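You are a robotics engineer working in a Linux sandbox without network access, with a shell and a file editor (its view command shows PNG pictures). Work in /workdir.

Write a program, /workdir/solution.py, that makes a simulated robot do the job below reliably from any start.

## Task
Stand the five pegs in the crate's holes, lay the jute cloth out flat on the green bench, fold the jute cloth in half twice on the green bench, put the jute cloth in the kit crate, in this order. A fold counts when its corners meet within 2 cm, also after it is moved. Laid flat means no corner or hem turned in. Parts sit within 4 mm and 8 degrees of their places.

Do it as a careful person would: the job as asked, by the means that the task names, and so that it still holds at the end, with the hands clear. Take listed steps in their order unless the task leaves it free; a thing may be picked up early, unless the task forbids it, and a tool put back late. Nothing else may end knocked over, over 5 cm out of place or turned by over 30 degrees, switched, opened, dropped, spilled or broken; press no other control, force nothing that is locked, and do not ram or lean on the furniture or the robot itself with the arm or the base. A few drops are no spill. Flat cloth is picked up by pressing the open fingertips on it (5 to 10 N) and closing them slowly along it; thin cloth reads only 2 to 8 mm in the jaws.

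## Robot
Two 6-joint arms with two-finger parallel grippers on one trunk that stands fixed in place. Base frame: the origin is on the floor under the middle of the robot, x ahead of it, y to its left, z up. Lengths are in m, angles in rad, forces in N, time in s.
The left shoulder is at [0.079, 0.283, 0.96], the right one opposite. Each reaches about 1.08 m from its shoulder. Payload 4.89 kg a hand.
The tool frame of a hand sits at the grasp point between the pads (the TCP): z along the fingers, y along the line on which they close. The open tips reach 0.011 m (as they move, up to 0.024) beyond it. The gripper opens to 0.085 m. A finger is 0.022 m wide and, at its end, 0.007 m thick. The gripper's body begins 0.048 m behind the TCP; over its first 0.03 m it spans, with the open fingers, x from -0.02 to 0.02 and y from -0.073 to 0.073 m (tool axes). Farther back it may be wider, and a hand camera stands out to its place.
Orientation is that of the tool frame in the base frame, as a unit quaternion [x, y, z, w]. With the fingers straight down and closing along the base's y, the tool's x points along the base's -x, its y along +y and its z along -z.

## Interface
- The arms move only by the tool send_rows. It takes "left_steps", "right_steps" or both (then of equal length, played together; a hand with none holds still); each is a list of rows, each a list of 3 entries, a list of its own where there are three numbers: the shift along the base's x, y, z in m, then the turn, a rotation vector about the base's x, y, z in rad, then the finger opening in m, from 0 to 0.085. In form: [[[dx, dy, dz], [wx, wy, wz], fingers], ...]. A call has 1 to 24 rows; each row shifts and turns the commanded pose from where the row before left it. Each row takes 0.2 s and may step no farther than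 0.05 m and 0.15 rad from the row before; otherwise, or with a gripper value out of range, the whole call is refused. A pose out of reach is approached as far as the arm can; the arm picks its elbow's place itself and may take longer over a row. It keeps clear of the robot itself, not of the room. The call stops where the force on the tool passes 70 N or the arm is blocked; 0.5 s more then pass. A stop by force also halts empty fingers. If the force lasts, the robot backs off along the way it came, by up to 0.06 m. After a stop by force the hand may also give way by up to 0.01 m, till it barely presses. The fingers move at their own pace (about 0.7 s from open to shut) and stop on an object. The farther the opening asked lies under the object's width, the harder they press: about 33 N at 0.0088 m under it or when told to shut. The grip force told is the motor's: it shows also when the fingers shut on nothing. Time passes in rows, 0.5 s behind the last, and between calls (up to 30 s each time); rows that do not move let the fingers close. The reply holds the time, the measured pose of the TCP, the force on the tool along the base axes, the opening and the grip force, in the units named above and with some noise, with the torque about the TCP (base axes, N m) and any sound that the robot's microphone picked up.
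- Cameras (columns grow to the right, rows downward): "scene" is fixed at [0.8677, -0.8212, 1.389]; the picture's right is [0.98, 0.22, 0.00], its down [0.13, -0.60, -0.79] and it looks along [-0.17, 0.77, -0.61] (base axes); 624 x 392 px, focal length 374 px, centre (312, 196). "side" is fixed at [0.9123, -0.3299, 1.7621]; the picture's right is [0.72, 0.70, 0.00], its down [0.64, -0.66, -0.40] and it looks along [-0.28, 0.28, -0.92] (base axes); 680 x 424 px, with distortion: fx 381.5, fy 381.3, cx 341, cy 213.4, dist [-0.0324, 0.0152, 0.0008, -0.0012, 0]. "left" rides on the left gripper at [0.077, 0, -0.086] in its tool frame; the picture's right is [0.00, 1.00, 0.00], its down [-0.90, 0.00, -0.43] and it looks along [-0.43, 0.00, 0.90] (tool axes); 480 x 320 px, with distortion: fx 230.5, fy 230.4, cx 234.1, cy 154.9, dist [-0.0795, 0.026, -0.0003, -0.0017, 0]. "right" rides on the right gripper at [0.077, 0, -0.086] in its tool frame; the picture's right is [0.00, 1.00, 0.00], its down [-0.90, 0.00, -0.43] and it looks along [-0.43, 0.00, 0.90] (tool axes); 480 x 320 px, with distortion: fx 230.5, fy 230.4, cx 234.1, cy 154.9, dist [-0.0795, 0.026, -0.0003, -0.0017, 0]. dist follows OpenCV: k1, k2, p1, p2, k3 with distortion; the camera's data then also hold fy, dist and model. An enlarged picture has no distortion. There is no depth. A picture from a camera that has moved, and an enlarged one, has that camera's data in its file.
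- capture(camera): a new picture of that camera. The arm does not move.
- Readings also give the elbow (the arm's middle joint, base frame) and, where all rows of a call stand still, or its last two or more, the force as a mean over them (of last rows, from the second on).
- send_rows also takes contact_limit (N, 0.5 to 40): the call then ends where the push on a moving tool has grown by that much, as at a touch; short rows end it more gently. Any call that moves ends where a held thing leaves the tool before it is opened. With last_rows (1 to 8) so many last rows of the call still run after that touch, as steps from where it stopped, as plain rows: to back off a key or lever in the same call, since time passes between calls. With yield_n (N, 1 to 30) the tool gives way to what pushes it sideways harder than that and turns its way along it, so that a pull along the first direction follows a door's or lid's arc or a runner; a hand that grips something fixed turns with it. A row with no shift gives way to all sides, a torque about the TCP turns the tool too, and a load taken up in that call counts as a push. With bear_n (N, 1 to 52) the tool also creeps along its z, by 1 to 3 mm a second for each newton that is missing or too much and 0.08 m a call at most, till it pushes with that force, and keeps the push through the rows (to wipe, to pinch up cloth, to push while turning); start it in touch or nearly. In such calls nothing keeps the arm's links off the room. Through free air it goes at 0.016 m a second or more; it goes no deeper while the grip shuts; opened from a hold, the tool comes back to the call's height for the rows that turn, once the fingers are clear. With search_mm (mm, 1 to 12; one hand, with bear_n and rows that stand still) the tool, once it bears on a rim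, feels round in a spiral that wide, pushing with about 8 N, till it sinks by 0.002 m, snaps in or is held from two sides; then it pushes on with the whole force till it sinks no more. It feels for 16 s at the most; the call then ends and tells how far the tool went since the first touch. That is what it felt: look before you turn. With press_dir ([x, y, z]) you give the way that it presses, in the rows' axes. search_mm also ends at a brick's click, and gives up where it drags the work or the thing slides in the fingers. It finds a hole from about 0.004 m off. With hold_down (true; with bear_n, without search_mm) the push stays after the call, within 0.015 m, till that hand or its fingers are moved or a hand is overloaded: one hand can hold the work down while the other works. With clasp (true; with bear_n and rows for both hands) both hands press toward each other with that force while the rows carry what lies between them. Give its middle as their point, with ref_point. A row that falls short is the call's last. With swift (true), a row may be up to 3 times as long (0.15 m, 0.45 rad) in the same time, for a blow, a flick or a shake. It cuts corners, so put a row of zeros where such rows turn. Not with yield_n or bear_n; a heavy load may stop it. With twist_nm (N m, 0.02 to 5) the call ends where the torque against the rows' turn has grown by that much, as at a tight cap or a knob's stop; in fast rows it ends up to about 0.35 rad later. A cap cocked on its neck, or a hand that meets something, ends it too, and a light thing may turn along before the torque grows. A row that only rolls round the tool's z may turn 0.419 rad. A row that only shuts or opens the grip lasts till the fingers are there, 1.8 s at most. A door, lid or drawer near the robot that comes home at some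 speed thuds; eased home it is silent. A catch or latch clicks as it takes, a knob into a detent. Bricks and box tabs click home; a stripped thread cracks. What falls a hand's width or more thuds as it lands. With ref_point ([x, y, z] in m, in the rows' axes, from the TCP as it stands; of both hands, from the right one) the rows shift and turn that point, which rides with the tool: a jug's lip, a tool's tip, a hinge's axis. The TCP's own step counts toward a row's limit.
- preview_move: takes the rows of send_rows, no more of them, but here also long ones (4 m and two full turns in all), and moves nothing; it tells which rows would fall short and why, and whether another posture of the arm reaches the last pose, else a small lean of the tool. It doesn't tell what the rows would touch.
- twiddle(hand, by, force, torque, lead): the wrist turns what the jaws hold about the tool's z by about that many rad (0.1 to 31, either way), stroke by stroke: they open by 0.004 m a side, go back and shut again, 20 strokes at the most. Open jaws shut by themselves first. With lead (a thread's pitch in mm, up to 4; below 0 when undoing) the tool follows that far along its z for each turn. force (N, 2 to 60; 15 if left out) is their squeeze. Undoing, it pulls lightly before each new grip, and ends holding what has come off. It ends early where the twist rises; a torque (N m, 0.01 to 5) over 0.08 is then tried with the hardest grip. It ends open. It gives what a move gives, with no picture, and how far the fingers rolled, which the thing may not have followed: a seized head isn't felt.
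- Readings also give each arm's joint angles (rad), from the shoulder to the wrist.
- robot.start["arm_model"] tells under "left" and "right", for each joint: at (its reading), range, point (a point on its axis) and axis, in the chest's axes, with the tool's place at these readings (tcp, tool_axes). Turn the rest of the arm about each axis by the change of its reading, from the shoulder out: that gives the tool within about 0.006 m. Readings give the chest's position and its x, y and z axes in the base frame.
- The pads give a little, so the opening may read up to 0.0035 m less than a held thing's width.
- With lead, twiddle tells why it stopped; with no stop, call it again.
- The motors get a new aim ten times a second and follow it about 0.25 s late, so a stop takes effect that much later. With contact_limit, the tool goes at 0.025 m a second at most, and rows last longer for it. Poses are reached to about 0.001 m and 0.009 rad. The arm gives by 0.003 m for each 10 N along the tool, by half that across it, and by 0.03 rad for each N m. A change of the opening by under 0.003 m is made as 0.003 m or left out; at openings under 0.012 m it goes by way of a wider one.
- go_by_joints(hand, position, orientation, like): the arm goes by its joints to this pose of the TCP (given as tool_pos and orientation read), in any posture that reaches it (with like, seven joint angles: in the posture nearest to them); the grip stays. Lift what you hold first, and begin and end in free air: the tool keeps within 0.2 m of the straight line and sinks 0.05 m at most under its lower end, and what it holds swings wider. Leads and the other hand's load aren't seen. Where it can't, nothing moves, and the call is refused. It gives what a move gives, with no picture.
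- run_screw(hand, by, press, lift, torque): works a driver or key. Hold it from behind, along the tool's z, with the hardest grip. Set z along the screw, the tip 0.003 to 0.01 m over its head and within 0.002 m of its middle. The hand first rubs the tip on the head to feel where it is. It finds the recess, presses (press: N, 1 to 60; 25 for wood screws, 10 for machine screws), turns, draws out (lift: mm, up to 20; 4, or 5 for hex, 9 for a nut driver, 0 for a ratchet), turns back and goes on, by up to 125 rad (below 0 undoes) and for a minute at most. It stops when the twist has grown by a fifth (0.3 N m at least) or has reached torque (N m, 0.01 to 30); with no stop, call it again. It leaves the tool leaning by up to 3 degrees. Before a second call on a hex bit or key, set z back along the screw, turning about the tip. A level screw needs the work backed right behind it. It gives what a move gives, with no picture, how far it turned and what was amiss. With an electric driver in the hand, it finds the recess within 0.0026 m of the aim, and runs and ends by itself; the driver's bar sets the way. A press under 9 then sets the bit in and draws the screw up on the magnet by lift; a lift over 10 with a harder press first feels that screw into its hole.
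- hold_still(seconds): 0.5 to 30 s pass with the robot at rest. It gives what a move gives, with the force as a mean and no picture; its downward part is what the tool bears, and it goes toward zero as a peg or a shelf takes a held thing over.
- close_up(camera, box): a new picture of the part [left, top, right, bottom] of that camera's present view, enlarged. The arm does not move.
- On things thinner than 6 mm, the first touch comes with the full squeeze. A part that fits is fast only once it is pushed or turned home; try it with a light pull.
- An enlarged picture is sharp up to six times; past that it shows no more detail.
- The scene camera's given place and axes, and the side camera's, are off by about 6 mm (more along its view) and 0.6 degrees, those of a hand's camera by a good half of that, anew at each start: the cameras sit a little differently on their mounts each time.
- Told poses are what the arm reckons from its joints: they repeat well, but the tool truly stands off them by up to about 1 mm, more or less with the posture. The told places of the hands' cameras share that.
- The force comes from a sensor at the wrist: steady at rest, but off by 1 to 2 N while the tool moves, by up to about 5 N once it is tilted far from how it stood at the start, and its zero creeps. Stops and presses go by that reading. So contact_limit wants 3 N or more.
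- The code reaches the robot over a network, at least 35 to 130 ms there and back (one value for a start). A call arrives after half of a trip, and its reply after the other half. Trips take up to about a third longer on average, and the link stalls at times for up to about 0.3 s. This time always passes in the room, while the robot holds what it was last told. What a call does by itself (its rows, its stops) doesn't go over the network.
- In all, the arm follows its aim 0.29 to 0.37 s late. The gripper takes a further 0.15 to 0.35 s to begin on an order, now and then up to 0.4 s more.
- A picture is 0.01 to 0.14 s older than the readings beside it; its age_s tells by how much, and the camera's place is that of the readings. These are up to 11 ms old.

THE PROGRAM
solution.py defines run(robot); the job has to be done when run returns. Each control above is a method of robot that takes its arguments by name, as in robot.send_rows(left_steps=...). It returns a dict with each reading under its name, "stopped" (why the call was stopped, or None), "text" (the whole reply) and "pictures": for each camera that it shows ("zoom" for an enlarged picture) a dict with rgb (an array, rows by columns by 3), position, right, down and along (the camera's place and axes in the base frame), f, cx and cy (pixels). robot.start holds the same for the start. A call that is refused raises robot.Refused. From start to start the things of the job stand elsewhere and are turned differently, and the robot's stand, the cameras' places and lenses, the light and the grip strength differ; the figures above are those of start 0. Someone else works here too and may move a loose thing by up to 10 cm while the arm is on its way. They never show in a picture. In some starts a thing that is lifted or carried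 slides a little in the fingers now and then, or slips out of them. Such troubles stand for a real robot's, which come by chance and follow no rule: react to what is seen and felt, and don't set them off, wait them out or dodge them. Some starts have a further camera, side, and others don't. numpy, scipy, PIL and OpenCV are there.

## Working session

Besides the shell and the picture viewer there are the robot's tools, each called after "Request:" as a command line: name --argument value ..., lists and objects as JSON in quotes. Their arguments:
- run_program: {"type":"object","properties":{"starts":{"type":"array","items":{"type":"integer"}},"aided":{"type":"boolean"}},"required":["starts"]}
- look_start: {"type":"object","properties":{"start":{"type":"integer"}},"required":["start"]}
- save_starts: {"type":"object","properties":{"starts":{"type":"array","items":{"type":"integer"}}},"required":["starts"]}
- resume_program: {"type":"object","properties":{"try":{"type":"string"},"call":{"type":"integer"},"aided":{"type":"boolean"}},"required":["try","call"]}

Start 0 reads:
clock: 0.0
left_tool_pos: [0.5626, 0.3533, 0.999]
left_orientation: [0.001, 1.0, 0.0, 0.001]
left_ft_force: [0.0, 0.0, 0.0]
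left_torque: [0.0, 0.0, 0.0]
left_finger_gap: 0.0851
left_gripper_force: 0.2
left_joint angles: [-0.136, 0.056, 0.0, 1.89, 1.946, 1.571, -0.138]
left_elbow: [0.0842, 0.4157, 1.384]
right_tool_pos: [0.5439, -0.1363, 1.0129]
right_orientation: [0.0, 1.0, 0.0, 0.0]
right_ft_force: [0.0, 0.0, 0.0]
right_torque: [0.0, 0.0, 0.0]
right_finger_gap: 0.0851
right_gripper_force: 0.1
right_joint angles: [0.288, 0.171, 0.0, 1.721, 1.894, 1.571, 0.288]
right_elbow: [0.127, -0.3933, 1.379]
chest position: [0.0, -0.0001, 0.96]
chest axes: [[1.0, 0.0, 0.0], [0.0, 1.0, 0.0], [0.0, 0.0, 1.0]]
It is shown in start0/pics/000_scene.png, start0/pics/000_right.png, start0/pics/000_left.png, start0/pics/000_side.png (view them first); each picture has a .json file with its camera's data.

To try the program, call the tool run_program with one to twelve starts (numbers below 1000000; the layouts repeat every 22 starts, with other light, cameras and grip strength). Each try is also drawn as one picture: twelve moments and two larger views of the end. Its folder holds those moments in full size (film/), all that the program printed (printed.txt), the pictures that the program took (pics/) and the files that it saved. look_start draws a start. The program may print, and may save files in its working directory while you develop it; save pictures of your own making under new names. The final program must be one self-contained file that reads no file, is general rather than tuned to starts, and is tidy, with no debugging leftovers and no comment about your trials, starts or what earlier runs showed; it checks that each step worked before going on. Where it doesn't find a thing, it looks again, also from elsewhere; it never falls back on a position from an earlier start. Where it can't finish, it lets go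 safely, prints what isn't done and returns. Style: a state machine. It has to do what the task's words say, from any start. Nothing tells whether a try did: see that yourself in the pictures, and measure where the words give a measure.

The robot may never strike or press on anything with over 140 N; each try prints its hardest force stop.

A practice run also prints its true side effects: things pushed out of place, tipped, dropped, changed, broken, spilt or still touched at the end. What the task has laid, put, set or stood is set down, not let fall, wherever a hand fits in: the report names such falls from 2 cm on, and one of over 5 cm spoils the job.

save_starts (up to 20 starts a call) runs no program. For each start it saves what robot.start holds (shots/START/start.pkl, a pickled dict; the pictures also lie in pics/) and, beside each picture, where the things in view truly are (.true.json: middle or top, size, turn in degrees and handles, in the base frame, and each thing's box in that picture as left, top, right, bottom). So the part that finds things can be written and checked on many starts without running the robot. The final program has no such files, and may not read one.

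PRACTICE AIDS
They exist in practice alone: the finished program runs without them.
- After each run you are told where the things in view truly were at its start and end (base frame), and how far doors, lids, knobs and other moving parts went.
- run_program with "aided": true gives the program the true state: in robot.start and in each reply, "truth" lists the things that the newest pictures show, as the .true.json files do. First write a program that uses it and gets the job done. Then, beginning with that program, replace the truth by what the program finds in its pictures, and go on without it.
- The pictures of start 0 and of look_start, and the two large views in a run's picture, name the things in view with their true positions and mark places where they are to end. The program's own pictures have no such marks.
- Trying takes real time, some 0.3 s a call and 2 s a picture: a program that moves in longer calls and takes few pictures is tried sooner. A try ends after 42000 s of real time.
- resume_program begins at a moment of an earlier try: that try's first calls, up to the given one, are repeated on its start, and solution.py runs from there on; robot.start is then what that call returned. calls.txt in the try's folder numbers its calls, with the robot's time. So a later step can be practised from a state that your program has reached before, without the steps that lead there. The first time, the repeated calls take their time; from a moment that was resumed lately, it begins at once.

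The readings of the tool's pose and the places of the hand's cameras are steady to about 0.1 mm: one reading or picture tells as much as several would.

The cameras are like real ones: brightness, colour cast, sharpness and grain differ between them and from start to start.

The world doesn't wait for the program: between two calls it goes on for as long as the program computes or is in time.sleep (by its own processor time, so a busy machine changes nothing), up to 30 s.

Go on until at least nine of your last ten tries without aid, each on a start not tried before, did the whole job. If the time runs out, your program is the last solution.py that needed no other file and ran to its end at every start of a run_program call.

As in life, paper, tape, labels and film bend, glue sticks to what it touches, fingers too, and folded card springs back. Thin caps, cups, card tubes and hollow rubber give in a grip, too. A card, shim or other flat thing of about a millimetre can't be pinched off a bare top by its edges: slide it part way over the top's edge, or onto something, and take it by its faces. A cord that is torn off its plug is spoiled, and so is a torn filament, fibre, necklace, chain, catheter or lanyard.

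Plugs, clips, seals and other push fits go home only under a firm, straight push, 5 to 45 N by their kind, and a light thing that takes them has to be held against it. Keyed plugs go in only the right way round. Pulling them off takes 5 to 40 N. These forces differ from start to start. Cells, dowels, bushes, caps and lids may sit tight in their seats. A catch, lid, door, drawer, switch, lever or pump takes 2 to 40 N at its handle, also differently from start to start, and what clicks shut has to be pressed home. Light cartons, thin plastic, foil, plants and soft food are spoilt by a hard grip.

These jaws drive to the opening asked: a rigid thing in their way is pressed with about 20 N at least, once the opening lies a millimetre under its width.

```bash
cd /workdir; ls -laR . | head -50; nproc; free -g; python3 -V; pip list 2>/dev/null | head -50
```

```text
.:
total 16
drwxr-xr-x  4 agent agent 4096 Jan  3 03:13 .
drwxr-xr-x 22 root  root  4096 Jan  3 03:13 ..
drwxr-xr-x  2 agent agent 4096 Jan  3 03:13 pics
drwxr-xr-x  3 agent agent 4096 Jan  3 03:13 start0

./pics:
total 8
drwxr-xr-x 2 agent agent 4096 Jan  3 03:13 .
drwxr-xr-x 4 agent agent 4096 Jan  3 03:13 ..

./start0:
total 12
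drwxr-xr-x 3 agent agent 4096 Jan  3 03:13 .
drwxr-xr-x 4 agent agent 4096 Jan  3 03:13 ..
drwxr-xr-x 2 agent agent 4096 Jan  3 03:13 pics

./start0/pics:
total 1164
drwxr-xr-x 2 agent agent   4096 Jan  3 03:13 .
drwxr-xr-x 3 agent agent   4096 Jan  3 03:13 ..
-rw-r--r-- 1 agent agent    276 Jan  1  1970 000_left.json
-rw-r--r-- 1 agent agent 180319 Jan  1  1970 000_left.png
-rw-r--r-- 1 agent agent    274 Jan  1  1970 000_right.json
-rw-r--r-- 1 agent agent 183484 Jan  1  1970 000_right.png
-rw-r--r-- 1 agent agent    197 Jan  1  1970 000_scene.json
-rw-r--r-- 1 agent agent 371824 Jan  1  1970 000_scene.png
-rw-r--r-- 1 agent agent    277 Jan  1  1970 000_side.json
-rw-r--r-- 1 agent agent 424215 Jan  1  1970 000_side.png
2
               total        used        free      shared  buff/cache   available
Mem:               3           0           3           0           0           3
Swap:              0           0           0
Python 3.13.15
```

View /workdir/start0/pics/000_scene.png

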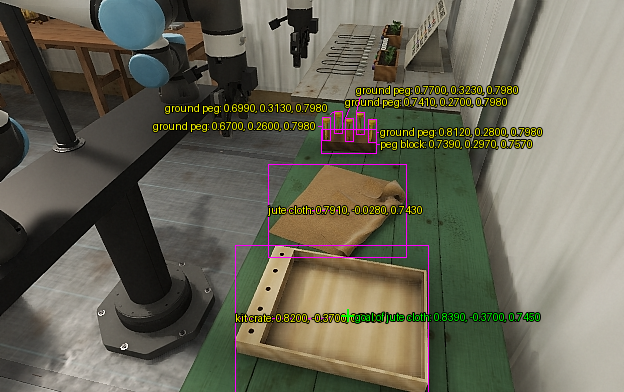

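View /workdir/start0/pics/000_side.png

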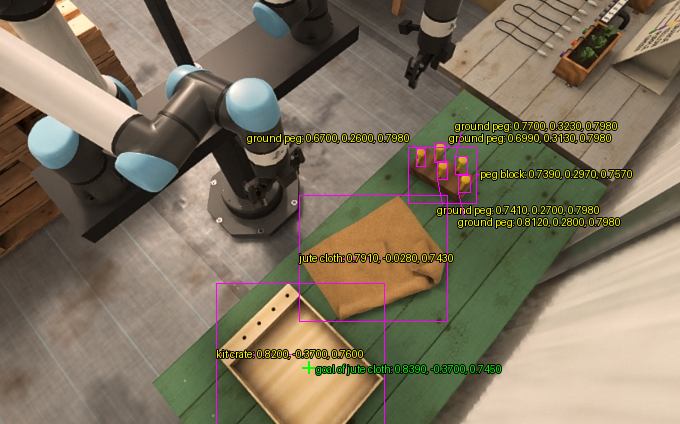

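View /workdir/start0/pics/000_left.png

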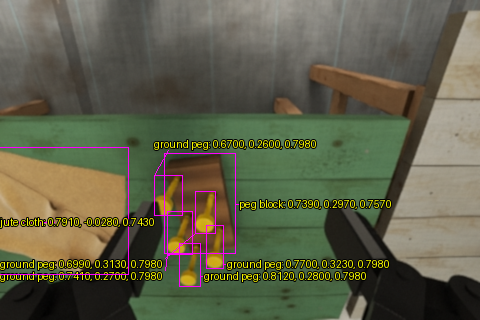

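View /workdir/start0/pics/000_right.png

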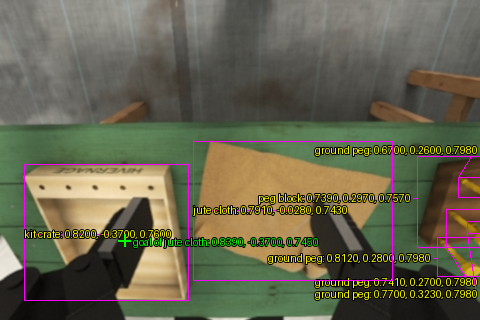

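Request:
save_starts --starts '[0,1,2,3,4,5,6,7,8,9,10,11,12,13,14,15,16,17,18,19]'

```text
shots/0: start.pkl, pics/000_scene.true.json, pics/000_right.true.json, pics/000_left.true.json, pics/000_side.true.json
shots/1: start.pkl, pics/000_scene.true.json, pics/000_right.true.json, pics/000_left.true.json, pics/000_side.true.json
shots/2: start.pkl, pics/000_scene.true.json, pics/000_right.true.json, pics/000_left.true.json, pics/000_side.true.json
shots/3: start.pkl, pics/000_scene.true.json, pics/000_right.true.json, pics/000_left.true.json, pics/000_side.true.json
shots/4: start.pkl, pics/000_scene.true.json, pics/000_right.true.json, pics/000_left.true.json, pics/000_side.true.json
shots/5: start.pkl, pics/000_scene.true.json, pics/000_right.true.json, pics/000_left.true.json, pics/000_side.true.json
shots/6: start.pkl, pics/000_scene.true.json, pics/000_right.true.json, pics/000_left.true.json, pics/000_side.true.json
shots/7: start.pkl, pics/000_scene.true.json, pics/000_right.true.json, pics/000_left.true.json, pics/000_side.true.json
shots/8: start.pkl, pics/000_scene.true.json, pics/000_right.true.json, pics/000_left.true.json, pics/000_side.true.json
shots/9: start.pkl, pics/000_scene.true.json, pics/000_right.true.json, pics/000_left.true.json, pics/000_side.true.json
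shots/10: start.pkl, pics/000_scene.true.json, pics/000_right.true.json, pics/000_left.true.json, pics/000_side.true.json
shots/11: start.pkl, pics/000_scene.true.json, pics/000_right.true.json, pics/000_left.true.json, pics/000_side.true.json
shots/12: start.pkl, pics/000_scene.true.json, pics/000_right.true.json, pics/000_left.true.json, pics/000_side.true.json
shots/13: start.pkl, pics/000_scene.true.json, pics/000_right.true.json, pics/000_left.true.json, pics/000_side.true.json
shots/14: start.pkl, pics/000_scene.true.json, pics/000_right.true.json, pics/000_left.true.json, pics/000_side.true.json
shots/15: start.pkl, pics/000_scene.true.json, pics/000_right.true.json, pics/000_left.true.json, pics/000_side.true.json
shots/16: start.pkl, pics/000_scene.true.json, pics/000_right.true.json, pics/000_left.true.json, pics/000_side.true.json
shots/17: start.pkl, pics/000_scene.true.json, pics/000_right.true.json, pics/000_left.true.json, pics/000_side.true.json
shots/18: start.pkl, pics/000_scene.true.json, pics/000_right.true.json, pics/000_left.true.json, pics/000_side.true.json
shots/19: start.pkl, pics/000_scene.true.json, pics/000_right.true.json, pics/000_left.true.json, pics/000_side.true.json
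```

```bash
cd /workdir; cat start0/pics/*.json; python3 -c "
import numpy, scipy, cv2, PIL
print(numpy.__version__, scipy.__version__, cv2.__version__, PIL.__version__)"; python3 -c "import matplotlib; print(matplotlib.__version__)"; python3 -c "import skimage"; python3 -c "import sklearn"; python3 -c "import mujoco"; which gcc g++
```

```text
{"position": [0.4854, 0.3541, 1.0861], "right": [0.0036, 1.0, -0.0009], "down": [0.9024, -0.0028, 0.4308], "along": [0.4308, -0.0024, -0.9024], "f": 230.5, "cx": 234.1, "cy": 154.9, "fy": 230.4, "dist": [-0.0795, 0.026, -0.0003, -0.0017, 0], "model": "radial", "age_s": 0.097}{"position": [0.466, -0.1361, 1.0994], "right": [0.0023, 1.0, -0.0002], "down": [0.9028, -0.002, 0.4302], "along": [0.4302, -0.0011, -0.9028], "f": 230.5, "cx": 234.1, "cy": 154.9, "fy": 230.4, "dist": [-0.0795, 0.026, -0.0003, -0.0017, 0], "model": "radial", "age_s": 0.08}{"position": [0.8677, -0.8212, 1.389], "right": [0.9761, 0.2174, 0.0], "down": [0.1328, -0.5963, -0.7917], "along": [-0.1721, 0.7728, -0.6109], "f": 374.4, "cx": 312.0, "cy": 196.0, "age_s": 0.083}{"position": [0.9123, -0.3299, 1.7621], "right": [0.7176, 0.6964, 0.0], "down": [0.6397, -0.6591, -0.3955], "along": [-0.2754, 0.2838, -0.9185], "f": 381.5, "cx": 341.0, "cy": 213.4, "fy": 381.3, "dist": [-0.0324, 0.0152, 0.0008, -0.0012, 0], "model": "radial", "age_s": 0.071}2.3.5 1.16.1 4.12.0 12.3.0Traceback (most recent call last):
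  File "<string>", line 1, in <module>
    import matplotlib; print(matplotlib.__version__)
    ^^^^^^^^^^^^^^^^^
ModuleNotFoundError: No module named 'matplotlib'
Traceback (most recent call last):
  File "<string>", line 1, in <module>
    import skimage
ModuleNotFoundError: No module named 'skimage'
Traceback (most recent call last):
  File "<string>", line 1, in <module>
    import sklearn
ModuleNotFoundError: No module named 'sklearn'
which: no gcc in (/usr/local/sbin:/usr/local/bin:/usr/sbin:/usr/bin:/sbin:/bin)
which: no g++ in (/usr/local/sbin:/usr/local/bin:/usr/sbin:/usr/bin:/sbin:/bin)
```

Request:
save_starts --starts '[20,21,22,23,24,25,26,27,28,29,30,31,32,33,34,35,36,37,38,39]'

```text
shots/20: start.pkl, pics/000_scene.true.json, pics/000_right.true.json, pics/000_left.true.json, pics/000_side.true.json
shots/21: start.pkl, pics/000_scene.true.json, pics/000_right.true.json, pics/000_left.true.json, pics/000_side.true.json
shots/22: start.pkl, pics/000_scene.true.json, pics/000_right.true.json, pics/000_left.true.json, pics/000_side.true.json
shots/23: start.pkl, pics/000_scene.true.json, pics/000_right.true.json, pics/000_left.true.json, pics/000_side.true.json
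shots/24: start.pkl, pics/000_scene.true.json, pics/000_right.true.json, pics/000_left.true.json, pics/000_side.true.json
shots/25: start.pkl, pics/000_scene.true.json, pics/000_right.true.json, pics/000_left.true.json, pics/000_side.true.json
shots/26: start.pkl, pics/000_scene.true.json, pics/000_right.true.json, pics/000_left.true.json, pics/000_side.true.json
shots/27: start.pkl, pics/000_scene.true.json, pics/000_right.true.json, pics/000_left.true.json, pics/000_side.true.json
shots/28: start.pkl, pics/000_scene.true.json, pics/000_right.true.json, pics/000_left.true.json, pics/000_side.true.json
shots/29: start.pkl, pics/000_scene.true.json, pics/000_right.true.json, pics/000_left.true.json, pics/000_side.true.json
shots/30: start.pkl, pics/000_scene.true.json, pics/000_right.true.json, pics/000_left.true.json, pics/000_side.true.json
shots/31: start.pkl, pics/000_scene.true.json, pics/000_right.true.json, pics/000_left.true.json, pics/000_side.true.json
shots/32: start.pkl, pics/000_scene.true.json, pics/000_right.true.json, pics/000_left.true.json, pics/000_side.true.json
shots/33: start.pkl, pics/000_scene.true.json, pics/000_right.true.json, pics/000_left.true.json, pics/000_side.true.json
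shots/34: start.pkl, pics/000_scene.true.json, pics/000_right.true.json, pics/000_left.true.json, pics/000_side.true.json
shots/35: start.pkl, pics/000_scene.true.json, pics/000_right.true.json, pics/000_left.true.json, pics/000_side.true.json
shots/36: start.pkl, pics/000_scene.true.json, pics/000_right.true.json, pics/000_left.true.json, pics/000_side.true.json
shots/37: start.pkl, pics/000_scene.true.json, pics/000_right.true.json, pics/000_left.true.json, pics/000_side.true.json
shots/38: start.pkl, pics/000_scene.true.json, pics/000_right.true.json, pics/000_left.true.json, pics/000_side.true.json
shots/39: start.pkl, pics/000_scene.true.json, pics/000_right.true.json, pics/000_left.true.json, pics/000_side.true.json
```

```bash
cd /workdir; ls shots/0 shots/0/pics; cat shots/0/pics/000_scene.true.json; echo; python3 -c "
import pickle
d=pickle.load(open('shots/0/start.pkl','rb'))
for k,v in d.items():
    if k=='pictures':
        for c,p in v.items(): print(c,{a:(b if a!='rgb' else b.shape) for a,b in p.items()})
    else: print(k,':',v)
"
```

```text
shots/0:
pics
start.pkl

shots/0/pics:
000_left.json
000_left.png
000_left.true.json
000_right.json
000_right.png
000_right.true.json
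000_scene.json
000_scene.png
000_scene.true.json
000_side.json
000_side.png
000_side.true.json
{"time_s": 0.0, "things": [{"name": "ground peg", "centre": [0.67, 0.26, 0.798], "size": [0.024, 0.024, 0.106], "yaw": -82.0, "tilt": 3, "foot_top_z": [0.744, 0.852], "box": [322, 117, 330, 140]}, {"name": "ground peg", "centre": [0.699, 0.313, 0.798], "size": [0.024, 0.024, 0.106], "yaw": -82.0, "tilt": 3, "foot_top_z": [0.744, 0.852], "box": [334, 111, 342, 133]}, {"name": "ground peg", "centre": [0.741, 0.27, 0.798], "size": [0.024, 0.024, 0.106], "yaw": -82.0, "tilt": 3, "foot_top_z": [0.744, 0.852], "box": [345, 118, 353, 141]}, {"name": "ground peg", "centre": [0.77, 0.323, 0.798], "size": [0.024, 0.024, 0.106], "yaw": -82.0, "tilt": 3, "foot_top_z": [0.744, 0.852], "box": [356, 112, 364, 134]}, {"name": "ground peg", "centre": [0.812, 0.28, 0.798], "size": [0.024, 0.024, 0.106], "yaw": -82.0, "tilt": 3, "foot_top_z": [0.744, 0.852], "box": [368, 119, 376, 142]}, {"name": "jute cloth", "centre": [0.791, -0.028, 0.743], "corners": [[0.688, 0.161, 0.741], [0.61, -0.175, 0.742], [0.817, -0.22, 0.746], [0.905, 0.109, 0.745]], "top_z": 0.778, "own_corners": [[0.688, 0.161, 0.741], [0.61, -0.175, 0.742], [0.663, -0.083, 0.742], [0.806, 0.04, 0.743]], "lies_open": 0.56, "box": [268, 164, 406, 257]}, {"name": "green bench", "top": [0.86, -0.01, 0.74], "size": [1.27, 0.54], "yaw": -90.0}, {"name": "kit crate", "top": [0.839, -0.37, 0.745], "size": [0.228, 0.279], "yaw": -90.0}, {"name": "peg block", "centre": [0.739, 0.297, 0.757], "size": [0.085, 0.18, 0.035], "yaw": -82.0, "tilt": 0, "foot_top_z": [0.74, 0.775], "box": [321, 129, 376, 153]}, {"name": "kit crate", "centre": [0.82, -0.37, 0.76], "size": [0.24, 0.33, 0.04], "yaw": -90.0, "tilt": 0, "foot_top_z": [0.74, 0.78], "box":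 [235, 245, 428, 392]}]}
stopped : None
text : clock: 0.0
left_tool_pos: [0.5626, 0.3533, 0.999]
left_orientation: [0.001, 1.0, 0.0, 0.001]
left_ft_force: [0.0, 0.0, 0.0]
left_torque: [0.0, 0.0, 0.0]
left_finger_gap: 0.0851
left_gripper_force: 0.2
left_joint angles: [-0.136, 0.056, 0.0, 1.89, 1.946, 1.571, -0.138]
left_elbow: [0.0842, 0.4157, 1.384]
right_tool_pos: [0.5439, -0.1363, 1.0129]
right_orientation: [0.0, 1.0, 0.0, 0.0]
right_ft_force: [0.0, 0.0, 0.0]
right_torque: [0.0, 0.0, 0.0]
right_finger_gap: 0.0851
right_gripper_force: 0.1
right_joint angles: [0.288, 0.171, 0.0, 1.721, 1.894, 1.571, 0.288]
right_elbow: [0.127, -0.3933, 1.379]
chest position: [0.0, -0.0001, 0.96]
chest axes: [[1.0, 0.0, 0.0], [0.0, 1.0, 0.0], [0.0, 0.0, 1.0]]
clock : 0.0
left_tool_pos : [0.5626, 0.3533, 0.999]
left_orientation : [0.001, 1.0, 0.0, 0.001]
left_ft_force : [0.0, 0.0, 0.0]
left_torque : [0.0, 0.0, 0.0]
left_finger_gap : 0.0851
left_gripper_force : 0.2
left_joint angles : [-0.136, 0.056, 0.0, 1.89, 1.946, 1.571, -0.138]
left_elbow : [0.0842, 0.4157, 1.384]
right_tool_pos : [0.5439, -0.1363, 1.0129]
right_orientation : [0.0, 1.0, 0.0, 0.0]
right_ft_force : [0.0, 0.0, 0.0]
right_torque : [0.0, 0.0, 0.0]
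right_finger_gap : 0.0851
right_gripper_force : 0.1
right_joint angles : [0.288, 0.171, 0.0, 1.721, 1.894, 1.571, 0.288]
right_elbow : [0.127, -0.3933, 1.379]
chest position : [0.0, -0.0001, 0.96]
chest axes : [[1.0, 0.0, 0.0], [0.0, 1.0, 0.0], [0.0, 0.0, 1.0]]
scene {'position': array([ 0.8677, -0.8212,  1.389 ]), 'right': array([0.9761, 0.2174, 0.    ]), 'down': array([ 0.1328, -0.5963, -0.7917]), 'along': array([-0.1721,  0.7728, -0.6109]), 'f': 374.4, 'cx': 312.0, 'cy': 196.0, 'age_s': 0.083, 'rgb': (392, 624, 3)}
right {'position': array([ 0.466 , -0.1361,  1.0994]), 'right': array([ 2.3e-03,  1.0e+00, -2.0e-04]), 'down': array([ 0.9028, -0.002 ,  0.4302]), 'along': array([ 0.4302, -0.0011, -0.9028]), 'f': 230.5, 'cx': 234.1, 'cy': 154.9, 'fy': 230.4, 'dist': array([-0.0795,  0.026 , -0.0003, -0.0017,  0.    ]), 'model': 'radial', 'age_s': 0.08, 'rgb': (320, 480, 3)}
left {'position': array([0.4854, 0.3541, 1.0861]), 'right': array([ 3.6e-03,  1.0e+00, -9.0e-04]), 'down': array([ 0.9024, -0.0028,  0.4308]), 'along': array([ 0.4308, -0.0024, -0.9024]), 'f': 230.5, 'cx': 234.1, 'cy': 154.9, 'fy': 230.4, 'dist': array([-0.0795,  0.026 , -0.0003, -0.0017,  0.    ]), 'model': 'radial', 'age_s': 0.097, 'rgb': (320, 480, 3)}
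side {'position': array([ 0.9123, -0.3299,  1.7621]), 'right': array([0.7176, 0.6964, 0.    ]), 'down': array([ 0.6397, -0.6591, -0.3955]), 'along': array([-0.2754,  0.2838, -0.9185]), 'f': 381.5, 'cx': 341.0, 'cy': 213.4, 'fy': 381.3, 'dist': array([-0.0324,  0.0152,  0.0008, -0.0012,  0.    ]), 'model': 'radial', 'age_s': 0.071, 'rgb': (424, 680, 3)}
arm_model : {'left': {'at': [-0.13596, 0.05568, 0.0, 1.88932, 1.94604, 1.57027, -0.13718], 'range': [[-2.96706, 2.96706], [-1.65806, 1.95477], [0.0, 0.0], [0.03491, 2.86234], [-1.15192, 4.76475], [-2.96706, 2.96706], [-3.05433, 3.05433]], 'point': [[0.06, 0.42, 0.0], [0.0787, 0.2833, 0.0], [0.0787, 0.2833, 0.0], [0.0844, 0.4163, 0.4243], [0.4459, 0.4657, 0.2811], [0.4631, 0.3399, 0.2811], [0.5623, 0.3534, 0.1812]], 'axis': [[0.0, 0.0, -1.0], [-0.1355, 0.9908, 0.0], [0.0, 0.0, 0.0], [-0.1355, 0.9908, 0.0], [0.1355, -0.9908, 0.0], [0.9908, 0.1355, 0.001], [-0.001, 0.0003, 1.0]], 'slides': [False, False, False, False, False, False, False], 'tcp': [0.5624, 0.3533, 0.0391], 'tool_axes': [[-1.0, 0.0013, -0.001], [0.0013, 1.0, -0.0003], [0.001, -0.0003, -1.0]]}, 'right': {'at': [0.28868, 0.17139, 0.0, 1.72089, 1.89281, 1.57062, 0.28885], 'range': [[-2.96706, 2.96706], [-1.65806, 1.95477], [0.0, 0.0], [0.03491, 2.86234], [-1.15192, 4.76475], [-2.96706, 2.96706], [-3.05433, 3.05433]], 'point': [[0.06, -0.42, 0.0], [0.0207, -0.2877, 0.0], [0.0207, -0.2877, 0.0], [0.1275, -0.3927, 0.4188], [0.484, -0.2868, 0.2949], [0.4478, -0.165, 0.2949], [0.5437, -0.1365, 0.195]], 'axis': [[0.0, 0.0, 1.0], [-0.2847, 0.9586, 0.0], [0.0, 0.0, 0.0], [-0.2847, 0.9586, 0.0], [0.2847, -0.9586, 0.0], [-0.9586, -0.2847, -0.0006], [0.0005, 0.0004, -1.0]], 'slides': [False, False, False, False, False, False, False], 'tcp': [0.5438, -0.1364, 0.0529], 'tool_axes':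 [[-1.0, 0.0001, -0.0005], [0.0001, 1.0, 0.0004], [0.0005, 0.0004, -1.0]]}}
```

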